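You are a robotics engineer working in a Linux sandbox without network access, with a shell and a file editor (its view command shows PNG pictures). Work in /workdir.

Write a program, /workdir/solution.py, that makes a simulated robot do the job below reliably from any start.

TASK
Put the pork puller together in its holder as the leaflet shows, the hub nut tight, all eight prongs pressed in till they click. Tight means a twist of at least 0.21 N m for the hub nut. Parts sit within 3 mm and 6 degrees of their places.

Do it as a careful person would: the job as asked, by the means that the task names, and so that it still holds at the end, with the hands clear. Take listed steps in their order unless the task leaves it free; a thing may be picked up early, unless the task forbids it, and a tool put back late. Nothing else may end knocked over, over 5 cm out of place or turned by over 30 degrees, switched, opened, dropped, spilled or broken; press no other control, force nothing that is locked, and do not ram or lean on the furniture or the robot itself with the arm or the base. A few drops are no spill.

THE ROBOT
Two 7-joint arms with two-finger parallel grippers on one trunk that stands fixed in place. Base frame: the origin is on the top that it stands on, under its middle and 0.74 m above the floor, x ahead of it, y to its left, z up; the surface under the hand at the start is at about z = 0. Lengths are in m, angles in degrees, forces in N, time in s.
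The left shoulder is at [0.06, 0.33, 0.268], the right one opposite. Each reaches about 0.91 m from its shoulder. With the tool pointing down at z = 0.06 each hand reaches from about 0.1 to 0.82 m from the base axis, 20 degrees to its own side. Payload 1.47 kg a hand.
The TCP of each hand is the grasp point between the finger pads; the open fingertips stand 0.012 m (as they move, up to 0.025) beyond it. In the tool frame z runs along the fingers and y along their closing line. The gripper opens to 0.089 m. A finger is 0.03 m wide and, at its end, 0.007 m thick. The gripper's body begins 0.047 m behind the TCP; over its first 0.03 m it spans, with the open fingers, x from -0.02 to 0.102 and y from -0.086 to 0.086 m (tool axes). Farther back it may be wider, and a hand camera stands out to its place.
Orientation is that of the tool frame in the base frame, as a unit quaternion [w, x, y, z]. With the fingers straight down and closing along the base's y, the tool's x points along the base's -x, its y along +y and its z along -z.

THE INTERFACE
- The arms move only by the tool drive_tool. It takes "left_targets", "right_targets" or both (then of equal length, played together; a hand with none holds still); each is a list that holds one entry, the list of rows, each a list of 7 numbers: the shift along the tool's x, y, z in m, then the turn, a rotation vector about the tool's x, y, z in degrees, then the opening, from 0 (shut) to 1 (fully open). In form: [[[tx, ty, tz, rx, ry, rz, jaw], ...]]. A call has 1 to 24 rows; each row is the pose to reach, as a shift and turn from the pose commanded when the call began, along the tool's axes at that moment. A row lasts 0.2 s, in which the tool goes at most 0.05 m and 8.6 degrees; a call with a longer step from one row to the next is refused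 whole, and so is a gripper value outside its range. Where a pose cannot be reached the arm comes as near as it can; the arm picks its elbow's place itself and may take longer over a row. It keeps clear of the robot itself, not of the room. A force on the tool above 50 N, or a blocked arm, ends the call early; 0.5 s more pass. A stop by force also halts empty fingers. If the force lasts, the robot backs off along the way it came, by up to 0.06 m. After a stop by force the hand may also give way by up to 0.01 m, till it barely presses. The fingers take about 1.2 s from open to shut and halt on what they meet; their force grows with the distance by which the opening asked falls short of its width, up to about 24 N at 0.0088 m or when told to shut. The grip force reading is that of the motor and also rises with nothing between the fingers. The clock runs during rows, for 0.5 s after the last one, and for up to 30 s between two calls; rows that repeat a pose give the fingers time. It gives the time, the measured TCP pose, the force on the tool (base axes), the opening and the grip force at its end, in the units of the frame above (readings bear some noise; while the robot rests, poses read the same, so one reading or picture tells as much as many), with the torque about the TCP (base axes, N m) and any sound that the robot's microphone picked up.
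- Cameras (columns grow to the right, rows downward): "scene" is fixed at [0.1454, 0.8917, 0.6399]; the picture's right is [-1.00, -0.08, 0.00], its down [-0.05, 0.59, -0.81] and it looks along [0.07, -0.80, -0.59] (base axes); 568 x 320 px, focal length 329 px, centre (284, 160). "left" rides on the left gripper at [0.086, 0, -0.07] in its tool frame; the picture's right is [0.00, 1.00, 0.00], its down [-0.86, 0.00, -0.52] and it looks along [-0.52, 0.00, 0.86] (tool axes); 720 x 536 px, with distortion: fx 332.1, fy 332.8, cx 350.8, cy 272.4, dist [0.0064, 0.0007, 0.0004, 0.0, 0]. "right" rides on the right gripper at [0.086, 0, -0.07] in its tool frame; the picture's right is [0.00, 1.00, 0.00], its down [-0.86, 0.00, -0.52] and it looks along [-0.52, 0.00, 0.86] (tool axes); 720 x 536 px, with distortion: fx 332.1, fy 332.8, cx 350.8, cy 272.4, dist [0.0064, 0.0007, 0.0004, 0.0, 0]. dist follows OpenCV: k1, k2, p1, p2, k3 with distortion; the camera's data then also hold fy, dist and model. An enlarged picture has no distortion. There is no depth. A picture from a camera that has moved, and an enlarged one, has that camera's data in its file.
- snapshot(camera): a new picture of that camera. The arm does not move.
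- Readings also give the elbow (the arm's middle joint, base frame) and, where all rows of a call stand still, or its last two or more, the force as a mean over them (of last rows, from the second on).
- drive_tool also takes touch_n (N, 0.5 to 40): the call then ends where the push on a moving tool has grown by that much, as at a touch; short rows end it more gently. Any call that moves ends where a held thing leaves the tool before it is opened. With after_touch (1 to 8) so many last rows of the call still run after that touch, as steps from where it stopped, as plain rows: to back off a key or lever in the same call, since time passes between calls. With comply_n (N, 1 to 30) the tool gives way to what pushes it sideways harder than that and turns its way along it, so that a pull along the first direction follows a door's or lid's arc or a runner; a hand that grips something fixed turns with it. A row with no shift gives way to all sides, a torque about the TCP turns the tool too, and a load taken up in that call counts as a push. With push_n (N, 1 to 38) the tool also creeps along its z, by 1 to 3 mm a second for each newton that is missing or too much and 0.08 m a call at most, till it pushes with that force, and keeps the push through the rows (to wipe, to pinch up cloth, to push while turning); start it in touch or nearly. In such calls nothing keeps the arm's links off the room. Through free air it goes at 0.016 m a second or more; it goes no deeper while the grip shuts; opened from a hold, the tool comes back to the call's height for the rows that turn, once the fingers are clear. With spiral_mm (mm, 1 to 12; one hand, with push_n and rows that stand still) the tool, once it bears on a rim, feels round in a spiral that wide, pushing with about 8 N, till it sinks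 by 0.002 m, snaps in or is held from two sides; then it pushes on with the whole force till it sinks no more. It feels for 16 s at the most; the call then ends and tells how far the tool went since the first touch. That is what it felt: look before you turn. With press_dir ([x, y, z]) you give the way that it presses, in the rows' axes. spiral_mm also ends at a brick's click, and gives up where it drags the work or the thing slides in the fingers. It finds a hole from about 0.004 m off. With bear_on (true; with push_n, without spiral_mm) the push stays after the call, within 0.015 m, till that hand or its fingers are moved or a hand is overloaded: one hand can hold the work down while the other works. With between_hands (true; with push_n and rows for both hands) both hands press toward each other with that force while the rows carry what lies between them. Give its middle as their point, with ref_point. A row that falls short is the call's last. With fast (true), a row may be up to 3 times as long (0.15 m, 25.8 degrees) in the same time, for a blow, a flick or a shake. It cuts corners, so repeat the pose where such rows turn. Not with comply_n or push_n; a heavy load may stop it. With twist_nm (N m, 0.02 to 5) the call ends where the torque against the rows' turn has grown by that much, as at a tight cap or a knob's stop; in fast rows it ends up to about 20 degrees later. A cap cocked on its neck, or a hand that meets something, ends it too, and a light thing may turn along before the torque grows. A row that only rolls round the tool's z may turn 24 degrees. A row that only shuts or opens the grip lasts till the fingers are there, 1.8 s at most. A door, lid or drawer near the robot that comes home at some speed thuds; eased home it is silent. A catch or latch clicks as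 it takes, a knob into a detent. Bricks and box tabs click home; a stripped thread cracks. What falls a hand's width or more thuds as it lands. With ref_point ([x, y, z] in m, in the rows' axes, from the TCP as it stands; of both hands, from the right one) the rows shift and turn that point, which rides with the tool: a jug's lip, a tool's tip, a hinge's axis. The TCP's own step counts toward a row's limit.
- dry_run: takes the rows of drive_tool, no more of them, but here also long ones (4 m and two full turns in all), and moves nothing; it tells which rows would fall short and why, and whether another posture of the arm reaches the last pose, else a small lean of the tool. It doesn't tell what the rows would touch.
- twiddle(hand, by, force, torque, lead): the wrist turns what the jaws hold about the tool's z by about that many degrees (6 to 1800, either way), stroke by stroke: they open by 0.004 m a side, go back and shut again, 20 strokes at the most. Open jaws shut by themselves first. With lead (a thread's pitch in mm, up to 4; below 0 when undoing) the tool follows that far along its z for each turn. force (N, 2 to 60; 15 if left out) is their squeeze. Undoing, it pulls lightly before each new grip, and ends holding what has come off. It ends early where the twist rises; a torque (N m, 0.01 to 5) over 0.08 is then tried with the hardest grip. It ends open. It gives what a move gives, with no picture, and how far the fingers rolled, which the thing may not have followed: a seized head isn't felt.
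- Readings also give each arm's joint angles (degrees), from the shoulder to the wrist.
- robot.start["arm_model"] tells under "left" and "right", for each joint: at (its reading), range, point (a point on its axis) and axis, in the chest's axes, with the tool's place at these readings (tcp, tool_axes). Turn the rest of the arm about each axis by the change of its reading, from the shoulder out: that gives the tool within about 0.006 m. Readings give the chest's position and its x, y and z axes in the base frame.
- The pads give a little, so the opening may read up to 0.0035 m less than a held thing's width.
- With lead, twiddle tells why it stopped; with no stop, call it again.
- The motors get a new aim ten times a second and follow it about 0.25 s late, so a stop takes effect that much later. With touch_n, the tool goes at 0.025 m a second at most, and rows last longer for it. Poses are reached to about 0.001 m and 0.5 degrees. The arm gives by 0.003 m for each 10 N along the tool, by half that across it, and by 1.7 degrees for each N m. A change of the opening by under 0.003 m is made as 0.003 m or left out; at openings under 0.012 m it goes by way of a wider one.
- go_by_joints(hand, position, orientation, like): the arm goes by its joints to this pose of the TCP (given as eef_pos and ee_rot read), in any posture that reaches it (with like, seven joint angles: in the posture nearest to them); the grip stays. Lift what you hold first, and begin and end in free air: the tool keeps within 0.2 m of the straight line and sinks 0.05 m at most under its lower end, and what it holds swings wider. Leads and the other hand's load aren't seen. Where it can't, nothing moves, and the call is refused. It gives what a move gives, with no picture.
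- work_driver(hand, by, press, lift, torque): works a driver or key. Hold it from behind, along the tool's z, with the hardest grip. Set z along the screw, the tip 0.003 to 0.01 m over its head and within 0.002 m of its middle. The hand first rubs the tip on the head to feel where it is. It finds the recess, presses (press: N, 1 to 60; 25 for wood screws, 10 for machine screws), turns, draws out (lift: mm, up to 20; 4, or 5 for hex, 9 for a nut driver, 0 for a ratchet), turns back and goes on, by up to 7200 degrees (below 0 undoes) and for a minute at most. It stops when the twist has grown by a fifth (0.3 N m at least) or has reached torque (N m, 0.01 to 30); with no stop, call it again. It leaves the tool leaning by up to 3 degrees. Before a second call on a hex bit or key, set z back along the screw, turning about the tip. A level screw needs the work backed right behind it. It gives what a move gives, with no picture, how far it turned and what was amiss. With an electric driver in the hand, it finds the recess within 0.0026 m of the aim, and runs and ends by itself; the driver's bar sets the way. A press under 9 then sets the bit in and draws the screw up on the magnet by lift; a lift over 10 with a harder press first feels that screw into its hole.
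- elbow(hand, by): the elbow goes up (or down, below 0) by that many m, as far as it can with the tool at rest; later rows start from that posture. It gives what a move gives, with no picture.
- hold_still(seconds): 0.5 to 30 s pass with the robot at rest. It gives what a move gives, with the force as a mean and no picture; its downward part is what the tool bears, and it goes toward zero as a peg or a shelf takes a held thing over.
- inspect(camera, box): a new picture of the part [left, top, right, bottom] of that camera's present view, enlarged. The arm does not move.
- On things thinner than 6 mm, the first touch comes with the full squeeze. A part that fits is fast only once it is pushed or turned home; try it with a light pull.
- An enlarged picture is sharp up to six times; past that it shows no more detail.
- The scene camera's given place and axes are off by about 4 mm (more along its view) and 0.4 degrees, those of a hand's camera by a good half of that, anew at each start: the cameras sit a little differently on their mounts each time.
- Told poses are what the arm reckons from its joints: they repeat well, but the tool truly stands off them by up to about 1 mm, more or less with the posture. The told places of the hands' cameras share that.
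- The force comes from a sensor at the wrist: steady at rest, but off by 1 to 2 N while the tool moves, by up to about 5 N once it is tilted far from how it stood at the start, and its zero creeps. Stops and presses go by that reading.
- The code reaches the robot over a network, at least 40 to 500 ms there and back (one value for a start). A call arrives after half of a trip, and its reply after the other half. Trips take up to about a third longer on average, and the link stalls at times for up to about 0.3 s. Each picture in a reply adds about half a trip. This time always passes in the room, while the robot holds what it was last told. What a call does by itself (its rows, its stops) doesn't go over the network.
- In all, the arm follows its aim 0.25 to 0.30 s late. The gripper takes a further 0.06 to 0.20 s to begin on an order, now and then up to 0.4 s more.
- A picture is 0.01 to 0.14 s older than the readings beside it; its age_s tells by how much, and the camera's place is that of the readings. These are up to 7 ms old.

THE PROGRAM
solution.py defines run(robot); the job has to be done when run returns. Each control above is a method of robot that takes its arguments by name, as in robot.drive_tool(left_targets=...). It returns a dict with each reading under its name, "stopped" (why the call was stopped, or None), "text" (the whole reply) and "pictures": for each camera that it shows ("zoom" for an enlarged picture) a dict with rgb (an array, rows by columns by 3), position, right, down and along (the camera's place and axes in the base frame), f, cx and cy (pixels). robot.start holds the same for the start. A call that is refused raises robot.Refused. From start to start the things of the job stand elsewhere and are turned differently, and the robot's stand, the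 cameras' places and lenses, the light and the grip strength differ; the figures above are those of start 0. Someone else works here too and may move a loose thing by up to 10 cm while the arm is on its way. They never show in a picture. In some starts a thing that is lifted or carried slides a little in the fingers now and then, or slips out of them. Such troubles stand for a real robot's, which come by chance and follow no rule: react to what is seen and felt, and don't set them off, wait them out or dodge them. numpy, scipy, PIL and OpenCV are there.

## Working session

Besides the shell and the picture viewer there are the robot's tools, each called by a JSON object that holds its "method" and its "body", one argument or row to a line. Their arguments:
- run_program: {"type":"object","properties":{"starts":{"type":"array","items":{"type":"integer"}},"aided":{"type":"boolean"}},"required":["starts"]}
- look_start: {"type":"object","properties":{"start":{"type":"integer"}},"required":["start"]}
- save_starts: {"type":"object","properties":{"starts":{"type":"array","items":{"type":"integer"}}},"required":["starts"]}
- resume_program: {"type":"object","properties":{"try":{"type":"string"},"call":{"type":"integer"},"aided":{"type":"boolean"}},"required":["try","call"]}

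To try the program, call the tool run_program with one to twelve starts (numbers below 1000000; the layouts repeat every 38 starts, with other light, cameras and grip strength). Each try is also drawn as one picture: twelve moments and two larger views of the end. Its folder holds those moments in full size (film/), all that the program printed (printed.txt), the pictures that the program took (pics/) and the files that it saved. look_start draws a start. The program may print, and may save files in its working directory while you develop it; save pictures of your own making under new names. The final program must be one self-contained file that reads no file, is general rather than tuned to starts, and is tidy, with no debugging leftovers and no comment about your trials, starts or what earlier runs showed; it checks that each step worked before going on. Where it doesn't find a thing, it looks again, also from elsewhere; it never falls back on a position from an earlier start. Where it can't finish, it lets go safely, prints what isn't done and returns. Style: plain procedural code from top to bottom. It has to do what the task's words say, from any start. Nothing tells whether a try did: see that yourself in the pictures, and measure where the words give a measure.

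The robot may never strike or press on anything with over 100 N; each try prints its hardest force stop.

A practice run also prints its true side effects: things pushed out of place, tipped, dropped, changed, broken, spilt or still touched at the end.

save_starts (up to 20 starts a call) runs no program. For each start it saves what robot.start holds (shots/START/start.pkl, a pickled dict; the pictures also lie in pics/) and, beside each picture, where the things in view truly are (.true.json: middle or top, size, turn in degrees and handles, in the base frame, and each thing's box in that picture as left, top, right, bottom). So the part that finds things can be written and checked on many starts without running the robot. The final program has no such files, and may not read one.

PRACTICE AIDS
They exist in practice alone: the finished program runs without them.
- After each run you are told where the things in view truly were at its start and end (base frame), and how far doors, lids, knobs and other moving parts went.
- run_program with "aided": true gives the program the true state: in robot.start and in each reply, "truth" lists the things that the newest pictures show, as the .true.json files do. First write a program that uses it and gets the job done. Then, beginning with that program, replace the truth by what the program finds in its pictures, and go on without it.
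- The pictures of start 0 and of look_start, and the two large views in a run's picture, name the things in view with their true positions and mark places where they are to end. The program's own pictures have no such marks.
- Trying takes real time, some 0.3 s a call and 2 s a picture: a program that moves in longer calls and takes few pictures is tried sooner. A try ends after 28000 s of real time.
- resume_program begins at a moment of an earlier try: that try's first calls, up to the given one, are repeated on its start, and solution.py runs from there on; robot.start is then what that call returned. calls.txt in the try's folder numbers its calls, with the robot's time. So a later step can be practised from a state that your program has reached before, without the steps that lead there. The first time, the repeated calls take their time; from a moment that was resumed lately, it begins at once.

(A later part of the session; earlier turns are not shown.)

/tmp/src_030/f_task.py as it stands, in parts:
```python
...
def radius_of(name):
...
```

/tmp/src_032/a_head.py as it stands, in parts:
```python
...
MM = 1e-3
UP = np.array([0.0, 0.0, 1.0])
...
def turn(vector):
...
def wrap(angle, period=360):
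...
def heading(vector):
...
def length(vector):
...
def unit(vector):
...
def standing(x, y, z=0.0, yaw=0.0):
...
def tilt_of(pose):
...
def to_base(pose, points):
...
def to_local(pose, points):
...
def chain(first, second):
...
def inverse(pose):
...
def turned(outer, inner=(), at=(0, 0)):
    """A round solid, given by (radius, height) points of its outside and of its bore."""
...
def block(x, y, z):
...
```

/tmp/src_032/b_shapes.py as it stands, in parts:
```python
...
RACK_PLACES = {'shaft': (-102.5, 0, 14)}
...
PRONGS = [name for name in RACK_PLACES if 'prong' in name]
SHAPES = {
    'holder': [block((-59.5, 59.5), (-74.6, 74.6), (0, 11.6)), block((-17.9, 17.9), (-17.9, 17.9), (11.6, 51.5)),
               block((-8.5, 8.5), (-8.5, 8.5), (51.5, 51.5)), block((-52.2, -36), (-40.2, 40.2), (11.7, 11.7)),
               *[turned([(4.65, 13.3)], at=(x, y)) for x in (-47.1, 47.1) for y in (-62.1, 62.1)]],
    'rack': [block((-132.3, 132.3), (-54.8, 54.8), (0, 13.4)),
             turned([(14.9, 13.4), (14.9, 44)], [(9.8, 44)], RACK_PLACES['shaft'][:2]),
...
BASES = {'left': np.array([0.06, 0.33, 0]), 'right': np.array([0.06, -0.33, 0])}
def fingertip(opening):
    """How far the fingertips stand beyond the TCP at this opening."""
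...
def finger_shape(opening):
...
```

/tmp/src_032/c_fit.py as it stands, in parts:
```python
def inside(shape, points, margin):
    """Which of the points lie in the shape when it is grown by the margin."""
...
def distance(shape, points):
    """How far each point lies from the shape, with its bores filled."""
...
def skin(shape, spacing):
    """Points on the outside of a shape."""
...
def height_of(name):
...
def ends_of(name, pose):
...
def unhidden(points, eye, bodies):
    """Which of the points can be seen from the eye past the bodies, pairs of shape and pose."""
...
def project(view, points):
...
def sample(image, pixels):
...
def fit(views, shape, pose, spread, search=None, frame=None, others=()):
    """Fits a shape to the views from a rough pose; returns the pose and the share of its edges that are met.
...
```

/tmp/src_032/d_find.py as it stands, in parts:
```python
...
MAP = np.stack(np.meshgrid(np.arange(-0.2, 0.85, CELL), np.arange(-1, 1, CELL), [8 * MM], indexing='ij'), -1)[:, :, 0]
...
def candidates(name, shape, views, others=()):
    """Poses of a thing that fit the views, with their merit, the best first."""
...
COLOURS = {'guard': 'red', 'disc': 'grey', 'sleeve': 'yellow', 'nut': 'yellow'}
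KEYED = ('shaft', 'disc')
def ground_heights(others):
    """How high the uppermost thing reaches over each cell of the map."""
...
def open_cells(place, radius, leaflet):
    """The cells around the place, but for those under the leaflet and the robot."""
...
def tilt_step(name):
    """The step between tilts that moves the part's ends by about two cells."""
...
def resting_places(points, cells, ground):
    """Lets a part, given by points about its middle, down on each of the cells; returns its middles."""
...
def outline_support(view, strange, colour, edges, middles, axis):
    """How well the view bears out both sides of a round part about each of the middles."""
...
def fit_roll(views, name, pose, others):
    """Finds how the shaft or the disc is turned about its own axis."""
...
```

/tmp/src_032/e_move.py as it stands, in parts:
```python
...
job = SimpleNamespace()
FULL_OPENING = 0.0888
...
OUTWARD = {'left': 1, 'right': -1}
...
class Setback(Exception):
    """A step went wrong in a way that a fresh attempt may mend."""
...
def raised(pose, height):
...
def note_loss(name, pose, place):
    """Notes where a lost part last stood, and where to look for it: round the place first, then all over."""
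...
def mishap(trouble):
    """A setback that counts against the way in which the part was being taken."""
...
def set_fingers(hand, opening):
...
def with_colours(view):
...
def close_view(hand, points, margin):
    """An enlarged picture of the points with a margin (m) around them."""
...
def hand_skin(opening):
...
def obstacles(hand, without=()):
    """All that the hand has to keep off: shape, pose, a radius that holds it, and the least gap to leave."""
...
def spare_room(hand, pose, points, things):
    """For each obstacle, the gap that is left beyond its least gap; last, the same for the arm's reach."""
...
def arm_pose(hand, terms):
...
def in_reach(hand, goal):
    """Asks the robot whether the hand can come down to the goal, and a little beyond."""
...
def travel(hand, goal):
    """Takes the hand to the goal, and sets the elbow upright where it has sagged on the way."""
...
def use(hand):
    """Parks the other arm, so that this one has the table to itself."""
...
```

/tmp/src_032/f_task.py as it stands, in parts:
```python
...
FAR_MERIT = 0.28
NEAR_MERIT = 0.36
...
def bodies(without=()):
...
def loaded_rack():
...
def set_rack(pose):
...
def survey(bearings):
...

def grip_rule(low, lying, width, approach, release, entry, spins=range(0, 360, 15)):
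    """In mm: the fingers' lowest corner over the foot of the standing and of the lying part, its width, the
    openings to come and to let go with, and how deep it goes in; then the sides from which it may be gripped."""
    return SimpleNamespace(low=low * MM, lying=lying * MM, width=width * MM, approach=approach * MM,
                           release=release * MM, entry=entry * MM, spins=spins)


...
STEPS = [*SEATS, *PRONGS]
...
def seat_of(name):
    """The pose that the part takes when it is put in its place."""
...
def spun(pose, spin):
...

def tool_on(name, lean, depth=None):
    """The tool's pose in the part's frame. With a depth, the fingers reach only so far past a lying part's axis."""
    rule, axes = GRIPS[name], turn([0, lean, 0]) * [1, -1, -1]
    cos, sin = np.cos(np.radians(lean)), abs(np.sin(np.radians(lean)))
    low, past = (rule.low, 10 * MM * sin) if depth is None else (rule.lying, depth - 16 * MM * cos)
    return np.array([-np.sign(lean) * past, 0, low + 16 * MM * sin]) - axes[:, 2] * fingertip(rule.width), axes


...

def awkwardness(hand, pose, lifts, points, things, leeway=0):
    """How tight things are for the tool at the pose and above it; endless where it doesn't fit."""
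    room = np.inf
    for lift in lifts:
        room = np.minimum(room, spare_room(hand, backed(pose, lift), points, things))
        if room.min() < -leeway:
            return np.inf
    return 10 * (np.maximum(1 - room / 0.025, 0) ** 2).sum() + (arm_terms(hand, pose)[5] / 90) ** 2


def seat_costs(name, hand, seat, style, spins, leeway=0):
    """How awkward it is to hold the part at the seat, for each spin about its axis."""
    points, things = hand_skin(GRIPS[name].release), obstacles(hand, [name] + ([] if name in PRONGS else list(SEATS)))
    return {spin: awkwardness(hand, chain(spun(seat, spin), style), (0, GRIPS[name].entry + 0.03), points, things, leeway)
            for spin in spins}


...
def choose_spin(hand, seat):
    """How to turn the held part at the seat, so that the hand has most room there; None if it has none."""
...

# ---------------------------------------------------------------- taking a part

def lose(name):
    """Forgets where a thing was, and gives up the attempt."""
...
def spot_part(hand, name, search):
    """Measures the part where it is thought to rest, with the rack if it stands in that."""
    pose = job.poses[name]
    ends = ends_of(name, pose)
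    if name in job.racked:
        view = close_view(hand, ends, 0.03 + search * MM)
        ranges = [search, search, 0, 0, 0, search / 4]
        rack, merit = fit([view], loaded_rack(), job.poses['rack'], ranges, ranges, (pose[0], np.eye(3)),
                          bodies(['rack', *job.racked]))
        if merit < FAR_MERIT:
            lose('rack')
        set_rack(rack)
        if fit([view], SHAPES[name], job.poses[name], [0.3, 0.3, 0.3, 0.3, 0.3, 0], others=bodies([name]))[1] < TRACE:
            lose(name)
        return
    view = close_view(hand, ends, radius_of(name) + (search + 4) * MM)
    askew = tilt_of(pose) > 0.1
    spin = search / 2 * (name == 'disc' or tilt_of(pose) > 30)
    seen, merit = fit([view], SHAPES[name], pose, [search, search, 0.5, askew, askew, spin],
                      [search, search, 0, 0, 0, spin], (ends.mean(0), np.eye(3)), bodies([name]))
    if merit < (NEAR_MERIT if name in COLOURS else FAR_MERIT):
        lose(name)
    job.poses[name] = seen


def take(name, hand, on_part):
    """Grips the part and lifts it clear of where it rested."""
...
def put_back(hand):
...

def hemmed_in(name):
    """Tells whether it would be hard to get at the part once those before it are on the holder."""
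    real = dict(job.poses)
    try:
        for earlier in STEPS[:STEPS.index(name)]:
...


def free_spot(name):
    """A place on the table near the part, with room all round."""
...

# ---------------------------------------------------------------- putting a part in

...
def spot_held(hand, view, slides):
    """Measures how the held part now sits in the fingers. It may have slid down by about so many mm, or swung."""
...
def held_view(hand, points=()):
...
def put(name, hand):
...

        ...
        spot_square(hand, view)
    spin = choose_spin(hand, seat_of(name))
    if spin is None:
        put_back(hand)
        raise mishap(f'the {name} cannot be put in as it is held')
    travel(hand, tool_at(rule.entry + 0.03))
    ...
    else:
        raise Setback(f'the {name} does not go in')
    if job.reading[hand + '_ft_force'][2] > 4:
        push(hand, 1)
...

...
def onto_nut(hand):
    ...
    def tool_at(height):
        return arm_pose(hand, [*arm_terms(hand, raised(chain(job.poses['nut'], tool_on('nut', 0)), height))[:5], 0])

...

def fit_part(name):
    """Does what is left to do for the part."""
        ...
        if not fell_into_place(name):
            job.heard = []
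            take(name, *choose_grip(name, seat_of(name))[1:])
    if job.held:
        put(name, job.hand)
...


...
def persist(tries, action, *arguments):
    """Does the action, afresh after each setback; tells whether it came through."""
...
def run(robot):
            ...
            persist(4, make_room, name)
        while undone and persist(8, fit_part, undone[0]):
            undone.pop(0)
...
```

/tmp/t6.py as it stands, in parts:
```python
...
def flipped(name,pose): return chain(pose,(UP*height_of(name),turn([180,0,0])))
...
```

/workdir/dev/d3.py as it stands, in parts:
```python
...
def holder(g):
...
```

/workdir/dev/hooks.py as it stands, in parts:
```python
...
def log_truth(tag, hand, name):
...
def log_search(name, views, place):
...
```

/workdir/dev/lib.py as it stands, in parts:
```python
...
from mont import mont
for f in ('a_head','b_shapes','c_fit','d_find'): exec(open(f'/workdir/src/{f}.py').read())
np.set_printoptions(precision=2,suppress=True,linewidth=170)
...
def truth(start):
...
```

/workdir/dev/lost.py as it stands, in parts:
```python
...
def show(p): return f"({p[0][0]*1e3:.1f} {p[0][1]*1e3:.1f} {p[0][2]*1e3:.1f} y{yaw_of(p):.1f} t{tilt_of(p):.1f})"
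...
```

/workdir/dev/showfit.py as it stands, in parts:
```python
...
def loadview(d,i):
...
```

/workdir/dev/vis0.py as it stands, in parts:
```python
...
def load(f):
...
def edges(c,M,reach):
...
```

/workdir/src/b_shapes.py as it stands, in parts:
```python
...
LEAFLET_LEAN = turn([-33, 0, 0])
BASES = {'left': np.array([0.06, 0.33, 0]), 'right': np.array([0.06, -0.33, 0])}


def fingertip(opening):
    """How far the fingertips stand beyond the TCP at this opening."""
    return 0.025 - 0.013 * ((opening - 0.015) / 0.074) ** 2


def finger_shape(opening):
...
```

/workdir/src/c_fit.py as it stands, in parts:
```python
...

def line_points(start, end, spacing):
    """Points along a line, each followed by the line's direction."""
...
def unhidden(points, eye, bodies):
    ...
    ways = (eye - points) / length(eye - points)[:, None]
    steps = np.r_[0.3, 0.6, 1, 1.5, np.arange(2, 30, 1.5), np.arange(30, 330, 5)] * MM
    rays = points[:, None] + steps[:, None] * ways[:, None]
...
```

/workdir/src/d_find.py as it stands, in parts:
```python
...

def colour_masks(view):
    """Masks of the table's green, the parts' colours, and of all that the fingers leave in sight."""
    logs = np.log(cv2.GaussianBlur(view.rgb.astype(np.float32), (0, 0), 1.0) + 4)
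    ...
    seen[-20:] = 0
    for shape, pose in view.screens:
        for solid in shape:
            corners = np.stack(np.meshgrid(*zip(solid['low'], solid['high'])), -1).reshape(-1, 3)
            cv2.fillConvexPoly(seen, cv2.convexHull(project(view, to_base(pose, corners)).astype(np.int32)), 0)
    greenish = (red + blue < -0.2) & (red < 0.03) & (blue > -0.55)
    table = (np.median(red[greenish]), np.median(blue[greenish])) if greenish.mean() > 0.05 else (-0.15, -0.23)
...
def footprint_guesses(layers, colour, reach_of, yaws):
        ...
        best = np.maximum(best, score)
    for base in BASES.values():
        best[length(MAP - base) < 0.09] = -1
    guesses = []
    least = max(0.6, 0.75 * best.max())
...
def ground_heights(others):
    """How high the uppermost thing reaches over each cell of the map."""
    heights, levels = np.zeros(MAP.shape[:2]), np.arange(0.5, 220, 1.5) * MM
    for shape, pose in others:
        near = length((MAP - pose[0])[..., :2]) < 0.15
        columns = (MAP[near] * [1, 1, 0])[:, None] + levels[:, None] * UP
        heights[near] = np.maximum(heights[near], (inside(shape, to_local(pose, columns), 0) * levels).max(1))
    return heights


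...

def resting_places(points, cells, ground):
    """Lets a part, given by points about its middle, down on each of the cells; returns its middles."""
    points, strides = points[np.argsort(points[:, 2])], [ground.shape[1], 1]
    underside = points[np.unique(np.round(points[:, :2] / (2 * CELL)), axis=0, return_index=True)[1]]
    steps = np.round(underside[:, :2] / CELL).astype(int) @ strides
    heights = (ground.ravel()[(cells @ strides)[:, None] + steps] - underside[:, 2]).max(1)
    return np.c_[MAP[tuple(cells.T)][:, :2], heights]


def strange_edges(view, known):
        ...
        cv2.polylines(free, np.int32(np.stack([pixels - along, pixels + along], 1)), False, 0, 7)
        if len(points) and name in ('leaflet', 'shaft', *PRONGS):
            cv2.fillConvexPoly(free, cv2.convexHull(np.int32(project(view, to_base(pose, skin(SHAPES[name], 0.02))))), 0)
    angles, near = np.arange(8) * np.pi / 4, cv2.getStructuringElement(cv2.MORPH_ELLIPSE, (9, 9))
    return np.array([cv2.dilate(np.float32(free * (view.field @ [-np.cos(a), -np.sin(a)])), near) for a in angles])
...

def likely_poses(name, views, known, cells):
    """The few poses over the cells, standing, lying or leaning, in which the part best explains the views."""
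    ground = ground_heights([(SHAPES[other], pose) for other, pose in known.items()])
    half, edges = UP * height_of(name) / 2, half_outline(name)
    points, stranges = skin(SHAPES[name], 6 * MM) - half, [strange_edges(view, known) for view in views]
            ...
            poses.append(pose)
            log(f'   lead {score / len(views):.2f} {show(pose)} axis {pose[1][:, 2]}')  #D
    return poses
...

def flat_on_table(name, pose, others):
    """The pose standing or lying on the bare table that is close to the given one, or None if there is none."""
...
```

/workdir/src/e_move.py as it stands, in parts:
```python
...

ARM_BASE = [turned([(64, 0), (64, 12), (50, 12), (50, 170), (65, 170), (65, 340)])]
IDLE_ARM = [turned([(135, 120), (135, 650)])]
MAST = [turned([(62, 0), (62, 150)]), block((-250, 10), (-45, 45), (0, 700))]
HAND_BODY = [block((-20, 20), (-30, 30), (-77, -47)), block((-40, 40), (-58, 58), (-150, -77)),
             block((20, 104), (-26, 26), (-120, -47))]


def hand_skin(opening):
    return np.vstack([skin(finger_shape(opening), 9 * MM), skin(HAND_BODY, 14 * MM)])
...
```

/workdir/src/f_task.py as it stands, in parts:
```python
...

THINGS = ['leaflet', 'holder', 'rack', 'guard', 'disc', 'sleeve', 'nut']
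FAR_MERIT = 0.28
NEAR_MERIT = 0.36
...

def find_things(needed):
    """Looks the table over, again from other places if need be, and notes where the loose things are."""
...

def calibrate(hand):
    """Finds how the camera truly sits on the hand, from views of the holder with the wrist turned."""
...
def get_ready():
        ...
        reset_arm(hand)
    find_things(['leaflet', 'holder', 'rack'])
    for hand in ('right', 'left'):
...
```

View /workdir/dev/m0.png

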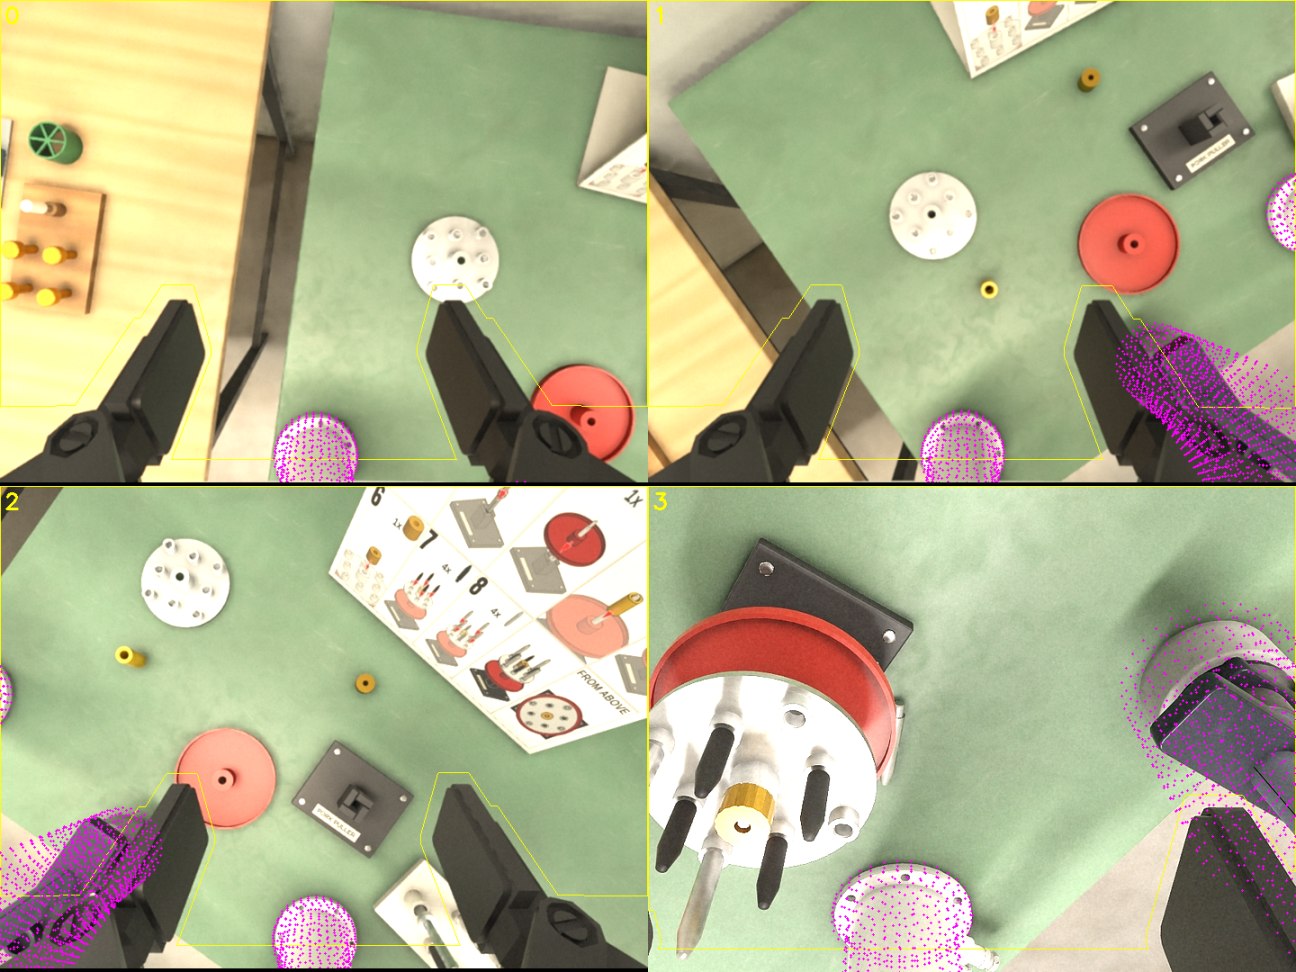

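```bash
cd /workdir; python3 - <<'E'
import re
def sub(f,a,b,n=1):
    s=open(f).read(); assert s.count(a)>=1,(f,a); assert n!=1 or s.count(a)==1,(f,a,s.count(a)); open(f,'w').write(s.replace(a,b))
B,C,D,M,T=[f'src/{x}.py' for x in ('b_shapes','c_fit','d_find','e_move','f_task')]
sub(C,"np.arange(30, 330, 5)] * MM","np.arange(30, length(eye - points).max(initial=0) / MM, 5)] * MM")
sub(C,'''def line_points(''','''def flipped(name, pose):
    return chain(pose, (height_of(name) * UP, turn([180, 0, 0])))


def line_points(''')
# robot shapes move to the shapes section
sub(M,'''ARM_BASE = [turned([(64, 0), (64, 12), (50, 12), (50, 170), (65, 170), (65, 340)])]
IDLE_ARM = [turned([(135, 120), (135, 650)])]
MAST = [turned([(62, 0), (62, 150)]), block((-250, 10), (-45, 45), (0, 700))]
HAND_BODY = [block((-20, 20), (-30, 30), (-77, -47)), block((-40, 40), (-58, 58), (-150, -77)),
             block((20, 104), (-26, 26), (-120, -47))]


''','')
sub(B,'''np.array([0.06, -0.33, 0])}
''','''np.array([0.06, -0.33, 0])}
ARM_BASE = [turned([(64, 0), (64, 12), (50, 12), (50, 170), (65, 170), (65, 340)])]
IDLE_ARM = [turned([(135, 120), (135, 650)])]
MAST = [turned([(62, 0), (62, 150)]), block((-250, 10), (-45, 45), (0, 700))]
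HAND_BODY = [block((-20, 20), (-30, 30), (-77, -47)), block((-40, 40), (-58, 58), (-150, -77)),
             block((20, 104), (-26, 26), (-120, -47))]
TRUNK = [(MAST, standing(0, 0)), *[(ARM_BASE, standing(*base)) for base in BASES.values()]]
''')
sub(D,'''def colour_masks(view):
    """Masks of the table's green, the parts' colours, and of all that the fingers leave in sight."""''','''def blank_out(mask, view, shape, pose):
    for solid in shape:
        points = to_base(pose, skin([solid], 0.02))
        points = points[to_local(view.pose, points)[:, 2] > 0.25 * length(points - view.pose[0])]
        if len(points):
            cv2.fillConvexPoly(mask, cv2.convexHull(np.int32(project(view, points))), 0)


def colour_masks(view):
    """Masks of the table's green, the parts' colours, and of all that the robot leaves in sight."""''')
sub(D,'''    for shape, pose in view.screens:
        for solid in shape:
            corners = np.stack(np.meshgrid(*zip(solid['low'], solid['high'])), -1).reshape(-1, 3)
            cv2.fillConvexPoly(seen, cv2.convexHull(project(view, to_base(pose, corners)).astype(np.int32)), 0)
''','''    for shape, pose in view.screens + TRUNK:
        blank_out(seen, view, shape, pose)
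''')
sub(D,'''    for base in BASES.values():
        best[length(MAP - base) < 0.09] = -1
''','')
sub(D,'''        if len(points) and name in ('leaflet', 'shaft', *PRONGS):
            cv2.fillConvexPoly(free, cv2.convexHull(np.int32(project(view, to_base(pose, skin(SHAPES[name], 0.02))))), 0)
''','''        if name in ('leaflet', 'shaft', *PRONGS):
            blank_out(free, view, SHAPES[name], pose)
''')
sub(D,'''    ground = ground_heights([(SHAPES[other], pose) for other, pose in known.items()])
''','''    grounds = ground_heights([(SHAPES[other], pose) for other, pose in known.items()])
''')
sub(D,'''    """How high the uppermost thing reaches over each cell of the map."""
    heights, levels = np.zeros(MAP.shape[:2]), np.arange(0.5, 220, 1.5) * MM
    for shape, pose in others:
        near = length((MAP - pose[0])[..., :2]) < 0.15
        columns = (MAP[near] * [1, 1, 0])[:, None] + levels[:, None] * UP
        heights[near] = np.maximum(heights[near], (inside(shape, to_local(pose, columns), 0) * levels).max(1))
    return heights
''','''    """How high things reach over each cell of the map: all of them, and only those lower than the fitted guard."""
    heights, levels = np.zeros((2, *MAP.shape[:2])), np.arange(0.5, 220, 1.5) * MM
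    for shape, pose in others:
        near = length((MAP - pose[0])[..., :2]) < 0.15
        columns = (MAP[near] * [1, 1, 0])[:, None] + levels[:, None] * UP
        for layer in heights[:1 + (pose[0][2] < 0.07)]:
            layer[near] = np.maximum(layer[near], (inside(shape, to_local(pose, columns), 0) * levels).max(1))
    return heights
''')
sub(D,'''def resting_places(points, cells, ground):
    """Lets a part, given by points about its middle, down on each of the cells; returns its middles."""
    points, strides = points[np.argsort(points[:, 2])], [ground.shape[1], 1]''','''def resting_places(points, cells, grounds):
    """Lets a part, given by points about its middle, down on the grounds at each cell; returns its middles."""
    points, strides = points[np.argsort(points[:, 2])], [MAP.shape[1], 1]''')
sub(D,'''    heights = (ground.ravel()[(cells @ strides)[:, None] + steps] - underside[:, 2]).max(1)
    return np.c_[MAP[tuple(cells.T)][:, :2], heights]
''','''    upper, lower = ((ground.ravel()[(cells @ strides)[:, None] + steps] - underside[:, 2]).max(1) for ground in grounds)
    places = MAP[tuple(cells.T)][:, :2]
    return np.vstack([np.c_[places, upper], np.c_[places, lower][lower < upper]])
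''')
sub(D,'''cells, ground)
        for stride, count in ((7, 150), (1, 10)):
            scores = sum(outline_support(view, strange, COLOURS.get(name), edges[stride // 2::stride], middles, axes[:, 2])
                         for view, strange in zip(views, stranges))
''','''cells, grounds)
        for stride, count in ((7, 150), (1, 10)):
            scores = best_two([outline_support(view, strange, COLOURS.get(name), edges[stride // 2::stride], middles, axes[:, 2])
                               for view, strange in zip(views, stranges)])
''')
sub(D,"lead {score / len(views):.2f}","lead {score:.2f}")
sub(D,'''def likely_poses(''','''def best_two(merits):
    return np.sort(merits, axis=0)[-2:].mean(0)


def likely_poses(''')
s=open(D).read(); s=s[:s.index('def flat_on_table')]+'''def laid_flat(name, pose):
    """The pose standing or lying on the bare table that is closest to the given one."""
    tilt = 0 if tilt_of(pose) < 45 else 94.2 if name == 'shaft' else 90
    axes = turn(unit(np.cross(UP, pose[1][:, 2])) * (tilt - tilt_of(pose))) @ pose[1]
    lowest = (skin(SHAPES[name], 4 * MM) @ axes[2]).min() if tilt else 0
    return np.r_[(ends_of(name, pose).mean(0) - axes[:, 2] * height_of(name) / 2)[:2], -lowest], axes


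def evidence(view, name, pose, others):
    """How well the view bears out the part: by its colour, and by edges that do not run on past its ends."""
    here, before, behind = (fit([view], SHAPES[name], chain(pose, standing(0, 0, shift * height_of(name))),
                                [1, 1, 1, 0.5, 0.5, 0], others=others)[1] for shift in (0, -1.2, 1.2))
    if name in COLOURS:
        pixels = project(view, to_base(pose, skin(SHAPES[name], 4 * MM)))
        return here * min(3 * sample(view.masks[COLOURS[name]], pixels[None]).mean(), 1)
    return here - max(min(before, behind) - 0.1, 0)


def fit_stray(name, guess, views, others):
    """Fits a part that may lie any way. Its merit is that in the two views that show it best."""
    shape, ranges = SHAPES[name], [5, 5, 8, 0.7 * tilt_step(name), 0.7 * tilt_step(name), 0]
    pose, merit = fit(views, shape, guess, ranges, ranges, (ends_of(name, guess).mean(0), guess[1]), others)
    flat = laid_flat(name, pose)
    points = to_base(flat, skin(shape, 4 * MM))
    if (length(ends_of(name, flat) - ends_of(name, pose)).max() < 10 * MM and abs(tilt_of(flat) - tilt_of(pose)) < 14
            and not any(inside(other, to_local(place, points), -2 * MM).any() for other, place in others)):
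        ranges = [6, 6, 0, 0, 0, 4 * (tilt_of(flat) > 45)]
        flat, flat_merit = fit(views, shape, flat, ranges, ranges, (ends_of(name, flat).mean(0), np.eye(3)), others)
        pose = flat if flat_merit > 0.75 * merit else pose
    if name in KEYED:
        pose, _ = fit_roll(views, name, pose, others)
    merits = [evidence(view, name, pose, others) for view in views]
    log(f'   stray {show(pose)} mid {ends_of(name, pose).mean(0) / MM} axis {pose[1][:, 2]} q {np.array(merits)}')  #D
    return pose, best_two(merits)
'''
open(D,'w').write(s)

sub(T,'''THINGS = ['leaflet', 'holder', 'rack', 'guard', 'disc', 'sleeve', 'nut']
''','''FURNITURE = ['leaflet', 'holder', 'rack']
LOOSE_PARTS = ['guard', 'disc', 'sleeve', 'nut']
''')
s=open(T).read()
a,b=s.index('def find_things'),s.index('def calibrate')
s=s[:a]+'''def recognise(names, views):
    """Notes where the views show those of the things that are missing. Of two in one place, the likelier counts."""
    found = [(name, merit, pose) for name in names if name not in job.poses
             for pose, merit in candidates(name, loaded_rack() if name == 'rack' else SHAPES[name], views, bodies())]
    for name, merit, pose in sorted(found, key=merit_of, reverse=True):
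        if merit > FAR_MERIT and name not in job.poses and all(length(pose[0] - at[0]) > 0.025 for at in job.poses.values()):
            log(f'find {name} {show(pose)} q{merit:.2f}')  #D
            job.poses[name] = pose
            if name == 'rack':
                set_rack(pose)


def find_things(names):
    """Looks the table over, again from other places if need be. Only the furniture has to be found here."""
    views = []
    for bearings in ((50, 8, -35), (70, 30, -14, -60)):
        if any(name not in job.poses for name in names):
            views += survey(bearings)
            recognise([name for name in names if name in FURNITURE], views)
            recognise([name for name in names if name in LOOSE_PARTS], views)
    missing = [name for name in FURNITURE if name not in job.poses]
    if missing:
        raise Setback('not found: ' + ', '.join(missing))


def in_sight(hand, tool, spots):
    """How well the hand's camera would see each of the spots with the tool at the pose."""
    mount, focal, centre, size = job.camera[hand]
    camera = chain(tool, mount)
    local = to_local(camera, spots)
    pixels = local[:, :2] / local[:, 2:] * focal + centre
    seen = ((pixels > 40) & (pixels < size - 40)).all(1)
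    seen[seen] = unhidden(spots[seen], camera[0], [(finger_shape(FULL_OPENING), tool), *TRUNK, *bodies()])
    return seen / np.maximum(length(local), 0.45)


def look_round(spots, margin):
    """Three enlarged views from high up, from different sides, chosen so that each spot shows in most of them."""
    points = hand_skin(FULL_OPENING)
    options = [(hand, arm_pose(hand, [bearing * OUTWARD[hand], radius, 0.37, 0, lean, 0])) for hand in BASES
               for bearing in range(-60, 76, 15) for radius, lean in ((0.22, -31), (0.33, -31), (0.42, 0))]
    options = [(hand, pose) for hand, pose in options if spare_room(hand, pose, points, obstacles(hand)).min() > 0.01]
    sights = np.array([in_sight(hand, pose, spots) for hand, pose in options])
    eyes = np.array([chain(pose, job.camera[hand][0])[0] for hand, pose in options])
    wanted, views = np.ones(len(spots)), []
    for _ in range(3):
        best = np.argmax(sights @ wanted * [1 + 0.2 * (hand == job.hand) for hand, _ in options])
        wanted[sights[best] > 0] *= 0.5
        sights *= np.minimum(length(eyes - eyes[best]) / 0.2, 1)[:, None]
        hand, pose = options[best]
        use(hand)
        set_fingers(hand, FULL_OPENING)
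        travel(hand, pose)
        views.append(with_colours(close_view(hand, spots, margin)))
    return views


def look_closer(name, guess):
    """Measures a stray part in views of its own, tried both ways round; tells whether it is there."""
    points = to_base(guess, skin(SHAPES[name], height_of(name) / 4))
    views = look_round(points[::len(points) // 60 + 1], 0.02)
    log_search(name, views, guess[0])  #D
    guesses = [guess] if name in COLOURS else [guess, flipped(name, guess)]
    pose, merit = max((fit_stray(name, guess, views, bodies()) for guess in guesses), key=merit_of)
    if merit > NEAR_MERIT:
        job.poses[name] = pose
        log_truth('found', job.hand, name)  #D
    return merit > NEAR_MERIT


def find_stray(name):
    """Searches for a part that has fallen or been moved. It may also be where it last stood, or in its seat."""
    if name not in job.lost:
        note_loss(name, seat_of(name), job.poses['holder'][0])
    last, places = job.lost[name]
    while places:
        place = places.pop(0)
        cells = open_cells(place, 0.16, job.poses['leaflet'])
        if not len(cells):
            continue
        views = look_round(MAP[tuple(cells[::len(cells) // 100 + 1].T)], 0.02)
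        log_search(name, views, place)  #D
        guesses = [last, seat_of(name), raised(seat_of(name), 0.016), *likely_poses(name, views, job.poses, cells)]
        pose, merit = max((fit_stray(name, guess, views, bodies()) for guess in guesses), key=merit_of)
        if merit > FAR_MERIT and look_closer(name, pose):
            return
    raise Setback(f'the {name} is nowhere to be seen')


'''+s[b:]
open(T,'w').write(s)
sub(T,"    find_things(['leaflet', 'holder', 'rack'])","    find_things(FURNITURE + LOOSE_PARTS)")
E
cat > dev/surveytest.py <<'E'
exec(open('/workdir/dev/lost.py').read())
import os
def log(s): L.append(s)
for d in sorted(sum([glob.glob(f'/workdir/runs/{r}*') for r in sys.argv[1:]],[])):
    if not os.path.exists(d+'/view006.pkl') or not os.path.exists(d+'/state01.pkl'): continue
    ref=pickle.load(open(d+'/state01.pkl','rb'))[1]['poses']; start=int(d.split('start')[1]); T=truth(start)
    V=[with_colours(loadview(d,i)) for i in range(1,7)]
    job.poses={}; job.racked=list(RACK_PLACES); L=[]; t=time.time()
    recognise(FURNITURE,V); recognise(LOOSE_PARTS,V)
    out=[]
    for n in FURNITURE+LOOSE_PARTS:
        if n not in job.poses: out.append(f'{n} MISSING'); continue
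        q=[l for l in L if l.startswith('find '+n)][0].split('q')[-1]
        r=np.array(T[NAMES[n]]['centre']) if n in LOOSE_PARTS and NAMES[n] in T else ref[n][0]
        e=length((job.poses[n][0]-r)[:2])/MM; out.append(f'{n} {q} {e:.0f}'+('!!!' if e>15 else ''))
    print(os.path.basename(d),' | '.join(out),f'{time.time()-t:.0f}s',flush=True)
E
(python3 dev/surveytest.py 032 031 > /tmp/s1.txt 2>&1 &  python3 dev/surveytest.py 030 027 025 > /tmp/s2.txt 2>&1; wait); cat /tmp/s1.txt /tmp/s2.txt
```

```text
031_start38 leaflet 0.90 0 | holder 0.76 2 | rack 0.62 0 | guard 0.82 2 | disc 0.66 3 | sleeve 0.78 2 | nut 0.76 2 11s
031_start39 leaflet 0.86 0 | holder 0.76 4 | rack 0.57 0 | guard 0.64 1 | disc 0.49 4 | sleeve 0.76 3 | nut 0.78 3 10s
031_start40 leaflet 0.74 0 | holder 0.78 4 | rack 0.51 2 | guard 0.62 0 | disc 0.57 6 | sleeve 0.68 8 | nut 0.75 3 12s
031_start42 leaflet 0.81 0 | holder 0.79 2 | rack 0.57 0 | guard 0.62 2 | disc 0.54 2 | sleeve 0.71 1 | nut 0.78 3 12s
031_start43 leaflet 0.78 0 | holder 0.78 3 | rack 0.58 0 | guard 0.68 5 | disc 0.55 6 | sleeve 0.68 2 | nut 0.73 4 15s
031_start45 leaflet 0.85 0 | holder 0.74 1 | rack 0.57 4 | guard 0.69 4 | disc 0.57 2 | sleeve 0.71 2 | nut 0.79 0 13s
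031_start48 leaflet 0.84 0 | holder 0.70 1 | rack 0.54 0 | guard 0.70 3 | disc 0.63 3 | sleeve 0.77 2 | nut 0.73 2 13s
031_start50 leaflet 0.89 0 | holder 0.75 7 | rack 0.59 0 | guard 0.64 5 | disc 0.58 3 | sleeve 0.67 0 | nut 0.76 6 13s
032_start105 leaflet 0.85 0 | holder 0.74 2 | rack 0.51 7 | guard 0.63 5 | disc 0.50 0 | sleeve 0.65 3 | nut 0.74 2 13s
032_start108 leaflet 0.82 0 | holder 0.73 1 | rack 0.54 5 | guard 0.62 4 | disc 0.56 4 | sleeve 0.72 4 | nut 0.71 4 12s
032_start109 leaflet 0.90 0 | holder 0.75 3 | rack 0.55 0 | guard 0.65 3 | disc 0.54 2 | sleeve 0.77 1 | nut 0.68 3 13s
032_start21 leaflet 0.82 0 | holder 0.81 1 | rack 0.58 0 | guard 0.65 4 | disc 0.61 4 | sleeve 0.76 2 | nut 0.75 4 11s
032_start28 leaflet 0.78 0 | holder 0.77 1 | rack 0.47 0 | guard 0.60 0 | disc 0.58 0 | sleeve 0.72 0 | nut 0.71 1 13s
032_start29 leaflet 0.87 0 | holder 0.82 6 | rack 0.53 6 | guard 0.66 1 | disc 0.52 0 | sleeve 0.82 9 | nut 0.72 2 15s
032_start32 leaflet 0.86 0 | holder 0.81 1 | rack 0.59 3 | guard 0.66 1 | disc 0.55 1 | sleeve 0.74 1 | nut 0.76 2 12s
032_start36 leaflet 0.83 0 | holder 0.81 1 | rack 0.50 0 | guard 0.67 1 | disc 0.53 1 | sleeve 0.76 2 | nut 0.74 1 13s
032_start4 leaflet 0.82 0 | holder 0.81 1 | rack 0.55 0 | guard 0.63 2 | disc 0.56 4 | sleeve 0.63 3 | nut 0.79 3 11s
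032_start77 leaflet 0.79 0 | holder 0.77 2 | rack 0.56 0 | guard 0.64 1 | disc 0.50 0 | sleeve 0.71 2 | nut 0.74 3 11s
032_start81 leaflet 0.71 0 | holder 0.74 1 | rack 0.50 0 | guard 0.58 1 | disc 0.52 2 | sleeve 0.59 2 | nut 0.67 1 11s
032_start83 leaflet 0.86 0 | holder 0.77 1 | rack 0.58 5 | guard 0.71 6 | disc 0.59 3 | sleeve 0.68 4 | nut 0.78 2 10s
027_start0 leaflet 0.89 0 | holder 0.81 2 | rack 0.58 1 | guard 0.64 5 | disc 0.61 2 | sleeve 0.74 2 | nut 0.76 2 12s
027_start21 leaflet 0.82 0 | holder 0.80 2 | rack 0.58 0 | guard 0.65 4 | disc 0.59 5 | sleeve 0.75 3 | nut 0.75 5 10s
027_start29 leaflet 0.86 0 | holder 0.82 5 | rack 0.60 0 | guard 0.68 1 | disc 0.52 0 | sleeve 0.81 8 | nut 0.74 2 13s
027_start36 leaflet 0.83 0 | holder 0.82 2 | rack 0.48 0 | guard 0.67 1 | disc 0.55 4 | sleeve 0.74 2 | nut 0.76 1 12s
030_start103 leaflet 0.86 0 | holder 0.80 2 | rack 0.58 1 | guard 0.77 3 | disc 0.64 3 | sleeve 0.78 3 | nut 0.77 4 12s
030_start104 leaflet 0.78 0 | holder 0.77 3 | rack 0.50 0 | guard 0.66 2 | disc 0.59 2 | sleeve 0.73 6 | nut 0.72 3 16s
030_start105 leaflet 0.83 0 | holder 0.74 2 | rack 0.52 7 | guard 0.62 5 | disc 0.48 0 | sleeve 0.69 3 | nut 0.73 2 12s
030_start108 leaflet 0.83 0 | holder 0.74 1 | rack 0.56 5 | guard 0.61 4 | disc 0.56 5 | sleeve 0.74 4 | nut 0.72 4 13s
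030_start109 leaflet 0.90 0 | holder 0.76 3 | rack 0.55 0 | guard 0.64 2 | disc 0.53 2 | sleeve 0.75 3 | nut 0.67 3 13s
030_start112 leaflet 0.85 0 | holder 0.80 2 | rack 0.55 0 | guard 0.68 4 | disc 0.57 2 | sleeve 0.76 8 | nut 0.74 4 15s
030_start77 leaflet 0.80 0 | holder 0.75 2 | rack 0.56 0 | guard 0.68 4 | disc 0.51 0 | sleeve 0.71 2 | nut 0.74 3 11s
030_start79 leaflet 0.85 0 | holder 0.80 2 | rack 0.55 0 | guard 0.70 3 | disc 0.43 0 | sleeve 0.77 3 | nut 0.80 3 12s
030_start80 leaflet 0.85 0 | holder 0.74 2 | rack 0.50 0 | guard 0.65 3 | disc 0.56 3 | sleeve 0.70 2 | nut 0.80 3 13s
030_start81 leaflet 0.71 0 | holder 0.73 1 | rack 0.50 0 | guard 0.56 2 | disc 0.53 2 | sleeve 0.52 2 | nut 0.72 1 12s
030_start83 leaflet 0.86 0 | holder 0.76 3 | rack 0.57 4 | guard 0.69 6 | disc 0.58 4 | sleeve 0.66 4 | nut 0.78 4 13s
030_start88 leaflet 0.89 0 | holder 0.80 4 | rack 0.56 0 | guard 0.62 2 | disc 0.54 5 | sleeve 0.73 0 | nut 0.74 2 12s
```

```bash
cd /workdir; python3 - <<'E'
def sub(f,a,b,n=1):
    s=open(f).read(); assert s.count(a)>=1,(f,a); assert n!=1 or s.count(a)==1,(f,a,s.count(a)); open(f,'w').write(s.replace(a,b))
T='src/f_task.py'
s=open(T).read()
a,b=s.index('def grip_rule'),s.index('SEATS = ')
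s=s[:a]+'''def grip_rule(lows, lying, width, approach, release, entry, spins=range(0, 360, 15)):
    """In mm: heights for the fingers' lowest corner over the foot of the standing and of the lying part, its width,
    the openings to come and to let go with, and how deep it goes in; then the sides from which it may be gripped."""
    return SimpleNamespace(lows=np.array(lows) * MM, lying=np.array(lying) * MM, width=width * MM, approach=approach * MM,
                           release=release * MM, entry=entry * MM, spins=spins)


GRIPS = {'shaft': grip_rule([96, 114], [64, 84], 12, 36, 36, 35.5), 'guard': grip_rule([10], [10], 32, 56, 52, 98),
         'sleeve': grip_rule([14, 22], [4], 24, 44, 42, 76), 'nut': grip_rule([4, 8], [-2], 28, 48, 42, 9.5),
         'disc': grip_rule([11], [11], 28, 37, 37, 40, range(45, 360, 90)),
         **{name: grip_rule(*(([20, 32], [13, 26]) if 'short' in name else ([30, 52], [24, 13, 44])), 12, 32, 22, 10)
            for name in PRONGS}}
'''+s[b:]
a,b=s.index('def tool_on'),s.index('def awkwardness')
s=s[:a]+'''def tool_on(name, lean, low, depth=None):
    """The tool's pose in the part's frame. With a depth, the fingers reach only so far past a lying part's axis."""
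    axes, cos, sin = turn([0, lean, 0]) * [1, -1, -1], np.cos(np.radians(lean)), abs(np.sin(np.radians(lean)))
    past = 10 * MM * sin if depth is None else depth - 16 * MM * cos
    return np.array([-np.sign(lean) * past, 0, low + 16 * MM * sin]) - axes[:, 2] * fingertip(GRIPS[name].width), axes


def grip_styles(name, to_seat):
    """Ways to hold the part as it now rests, each with a cost. Any will do if it is only to be moved aside."""
    rule, tilt, styles = GRIPS[name], tilt_of(job.poses[name]), []
    if tilt < 70:
        styles += [(8 * k + max(lean / 3, -lean / 2), tool_on(name, lean, low))
                   for k, low in enumerate(rule.lows if name in job.lost else rule.lows[:1])
                   for lean in (0, 10, 20, 30, 40, -12, -24, -35, -45, -58)]
    if tilt > 30:
        leans, lows = ((-84, -72, 45, 60), rule.lying) if to_seat else ((-88, 88, -60, 60), [*rule.lying, -10 * MM])
        styles += [(4 * k + 3 * (11 - depth) + 6 * (abs(lean) < 70), tool_on(name, lean, low, depth * MM))
                   for k, low in enumerate(lows) for lean in leans for depth in (11, 8.5, 6, 3.5)]
    return styles


'''+s[b:]
a,b=s.index('def seat_costs'),s.index('# ---------------------------------------------------------------- taking a part')
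s=s[:a]+'''def put_costs(name, hand, places, style, leeway=0):
    """How awkward it is to hold the part at each of the places, given in a dict."""
    points, things = hand_skin(GRIPS[name].release), obstacles(hand, [name, 'shaft', 'guard', 'sleeve'][:1 if name in PRONGS else 4])
    return {key: awkwardness(hand, chain(place, style), (0, GRIPS[name].entry + 0.03), points, things, leeway)
            for key, place in places.items()}


def grip_plans(name, styles, seat):
    """Yields plans, those with most room first: cost, hand, style's number, and spins at the part and at the seat."""
    rule, here = GRIPS[name], job.poses[name]
    upper_side = round(heading(here[1][2])) if tilt_of(here) > 30 else 0
    spins, points, ways, plans = [spin + upper_side for spin in rule.spins], hand_skin(rule.approach), [], []
    for hand in BASES:
        reach = length(here[0] - BASES[hand]) ** 2 + length((seat or here)[0] - BASES[hand]) ** 2
        failed = [way[2] for way in job.mishaps if way[:2] == (name, hand)]
        ways += [(cost + 5 * reach + 3 * len(failed) + 8 * failed.count(k), hand, k) for k, (cost, _) in enumerate(styles)]
    for cost, hand, k in sorted(ways):
        while plans and plans[0][0] < cost:
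            yield plans.pop(0)
        things, style = obstacles(hand, [name]), styles[k][1]
        picks = {spin: awkwardness(hand, chain(spun(here, spin), style), (0, 0.03, 0.07), points, things) for spin in spins}
        pairs = [(a, b) for a in spins for b in (spins if seat else [a])
                 if picks[a] < np.inf and (name not in KEYED or (a - b) % 90 == 0)]
        puts = put_costs(name, hand, {b: spun(seat, b) for _, b in pairs}, style) if seat else dict.fromkeys(spins, 0)
        plans = sorted(plans + [(cost + picks[a] + puts[b], hand, k, a, b) for a, b in pairs if puts[b] < np.inf])
    yield from plans


def choose_grip(name, seat=None):
    """The best plan that the robot itself finds in reach: its cost, hand and grip on the part. None if there is none."""
    styles, answers = grip_styles(name, bool(seat)), {}
    for cost, hand, k, pick_spin, put_spin in grip_plans(name, styles, seat):
        job.way = name, hand, k
        use(hand)
        for end, spin, pose in (('pick', pick_spin, job.poses[name]), ('put', put_spin, seat))[:1 + bool(seat)]:
            if (hand, k, end, spin) not in answers:
                answers[hand, k, end, spin] = in_reach(hand, chain(spun(pose, spin), styles[k][1]))
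            if not answers[hand, k, end, spin]:
                break
        else:
            log(f'plan {name} {"seat" if seat else "aside"} cost {cost:.1f} {hand} style {k} {pick_spin} {put_spin} after {len(answers)}')  #D
            return cost, hand, chain(standing(0, 0, 0, pick_spin), styles[k][1])
    log(f'no plan after {len(answers)}')  #D
    return None


def choose_place(hand, places, extras):
    """The key of the place for the held part at which the hand has most room, by cost and extra cost; or None."""
    style = inverse(job.grip)
    costs = {key: cost + extras.get(key, 0) for key, cost in put_costs(job.held, hand, places, style, 2 * MM).items()}
    return next((key for key in sorted(costs, key=costs.get)
                 if costs[key] < np.inf and in_reach(hand, chain(places[key], style))), None)


'''+s[b:]
a,b=s.index('def hemmed_in'),s.index('# ---------------------------------------------------------------- putting a part in')
s=s[:a]+'''def free_spot(name, hand):
    """A place on the table in easy reach and near where the held part was, with room all round."""
    spots = np.array([(x, y, 0.02) for x in np.arange(0.18, 0.46, 0.02) for y in np.arange(-0.6, 0.61, 0.02)])
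    spots = spots[length(spots - BASES[hand]) < 0.55]
    gaps = [distance(shape, to_local(pose, spots)) for shape, pose in bodies()]
    gaps += [length(spots - place) - 0.12 for place in (*BASES.values(), job.poses['holder'][0])]
    size = max(radius_of(name), height_of(name) / 2)
    merit = np.minimum(np.min(gaps, axis=0) - size, 0.1) - 0.1 * length(spots - job.origin[0])
    return spots[merit.argmax()]


def lay_aside(hand):
    """Sets the held part down on a free place; if it is to lie, then pointing away from the arm where that can be."""
    name = job.held
    spot, flat = free_spot(name, hand), laid_flat(name, job.origin)
    flat = flat[0] - ends_of(name, flat).mean(0) * [1, 1, 0], flat[1]
    places = {yaw: chain(standing(*spot[:2], 0, yaw), flat) for yaw in range(0, 360, 15)}
    extras = {yaw: (wrap(heading(place[1][:, 2]) - heading(spot - BASES[hand])) / 30) ** 2
              for yaw, place in places.items() if tilt_of(flat) > 45}
    stable = name in COLOURS or tilt_of(flat) > 45
    job.origin = places.get(choose_place(hand, places, extras), job.origin) if stable else job.origin
    log(f'aside {name} to {show(job.origin)} axis {job.origin[1][:, 2]}')  #D
    put_back(hand)


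def move_aside(name):
    if not job.held:
        plan = choose_grip(name)
        if plan is None:
            raise Setback(f'no way to reach the {name}')
        take(name, *plan[1:])
    spot_held(job.hand, held_view(job.hand), ())
    lay_aside(job.hand)


def hemmed_in(name):
    """Tells whether it would be hard to get at the part once those before it are on the holder."""
    real = dict(job.poses)
    try:
        for earlier in STEPS[:STEPS.index(name)]:
            job.poses[earlier] = seat_of(earlier)
        plan = choose_grip(name, seat_of(name))
        return plan is None or plan[0] > 17
    finally:
        job.poses = real


def make_room(name):
    """Moves the part aside if the growing stack would hem it in."""
    if not job.held and name not in job.poses:
        find_stray(name)
    if job.held or hemmed_in(name):
        move_aside(name)


'''+s[b:]
open(T,'w').write(s)
sub(T,'''    spin = choose_spin(hand, seat_of(name))
    if spin is None:
        put_back(hand)
''','''    spin = choose_place(hand, {k: spun(seat_of(name), k) for k in range(0, 360, 90 if name in KEYED else 15)}, {})
    if spin is None:
        lay_aside(hand)
''')
sub(T,'''    else:
        raise Setback(f'the {name} does not go in')''','''    else:
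        if tilt_of(job.origin) > 30:
            lay_aside(hand)
        raise mishap(f'the {name} does not go in')''')
sub(T,'''            job.heard = []
            take(name, *choose_grip(name, seat_of(name))[1:])
''','''            job.heard = []
            pick_up(name)
''')
sub(T,'''def fit_part(name):''','''def pick_up(name):
    """Takes the part so that it can be put in; if it rests badly for that, moves it aside first."""
    for _ in range(2):
        plan = choose_grip(name, seat_of(name))
        if plan is None and name in ('sleeve', 'nut') and tilt_of(job.poses[name]) > 70:
            job.poses[name] = flipped(name, job.poses[name])
            plan = choose_grip(name, seat_of(name))
        if plan:
            take(name, *plan[1:])
            return
        move_aside(name)
    raise Setback(f'no way to put in the {name}')


def fit_part(name):''')
sub(T,"chain(job.poses['nut'], tool_on('nut', 0))","chain(job.poses['nut'], tool_on('nut', 0, GRIPS['nut'].lows[0]))")
sub(T,'''    seen, merit = fit([view], SHAPES[name], pose, [search, search, 0.5, askew, askew, spin],
                      [search, search, 0, 0, 0, spin], (ends.mean(0), np.eye(3)), bodies([name]))
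    if merit < (NEAR_MERIT if name in COLOURS else FAR_MERIT):
        lose(name)
    job.poses[name] = seen
''','''    spread, ranges = [search, search, 0.5, askew, askew, spin], [search, search, 0, 0, 0, spin]
    seen, merit = fit([view], SHAPES[name], pose, spread, ranges, (ends.mean(0), np.eye(3)), bodies([name]))
    if name in PRONGS and tilt_of(pose) > 30:
        other, other_merit = fit([view], SHAPES[name], flipped(name, seen), [3, 3, 0.5, 1, 1, 2], [4, 4, 0, 0, 0, 2],
                                 (ends.mean(0), np.eye(3)), bodies([name]))
        if other_merit > max(merit + 0.08, NEAR_MERIT):
            job.poses[name] = other
            raise Setback(f'the {name} lies the other way round')
    if merit < (NEAR_MERIT if name in COLOURS else FAR_MERIT):
        lose(name)
    job.poses[name] = seen
''')
sub(T,"persist(8, fit_part","persist(10, fit_part")
E
sed -n '/^def put_costs/,/^def grip_plans/p' src/f_task.py
```

```text
def put_costs(name, hand, places, style, leeway=0):
    """How awkward it is to hold the part at each of the places, given in a dict."""
    points, things = hand_skin(GRIPS[name].release), obstacles(hand, [name, 'shaft', 'guard', 'sleeve'][:1 if name in PRONGS else 4])
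    return {key: awkwardness(hand, chain(place, style), (0, GRIPS[name].entry + 0.03), points, things, leeway)
            for key, place in places.items()}


def grip_plans(name, styles, seat):
```

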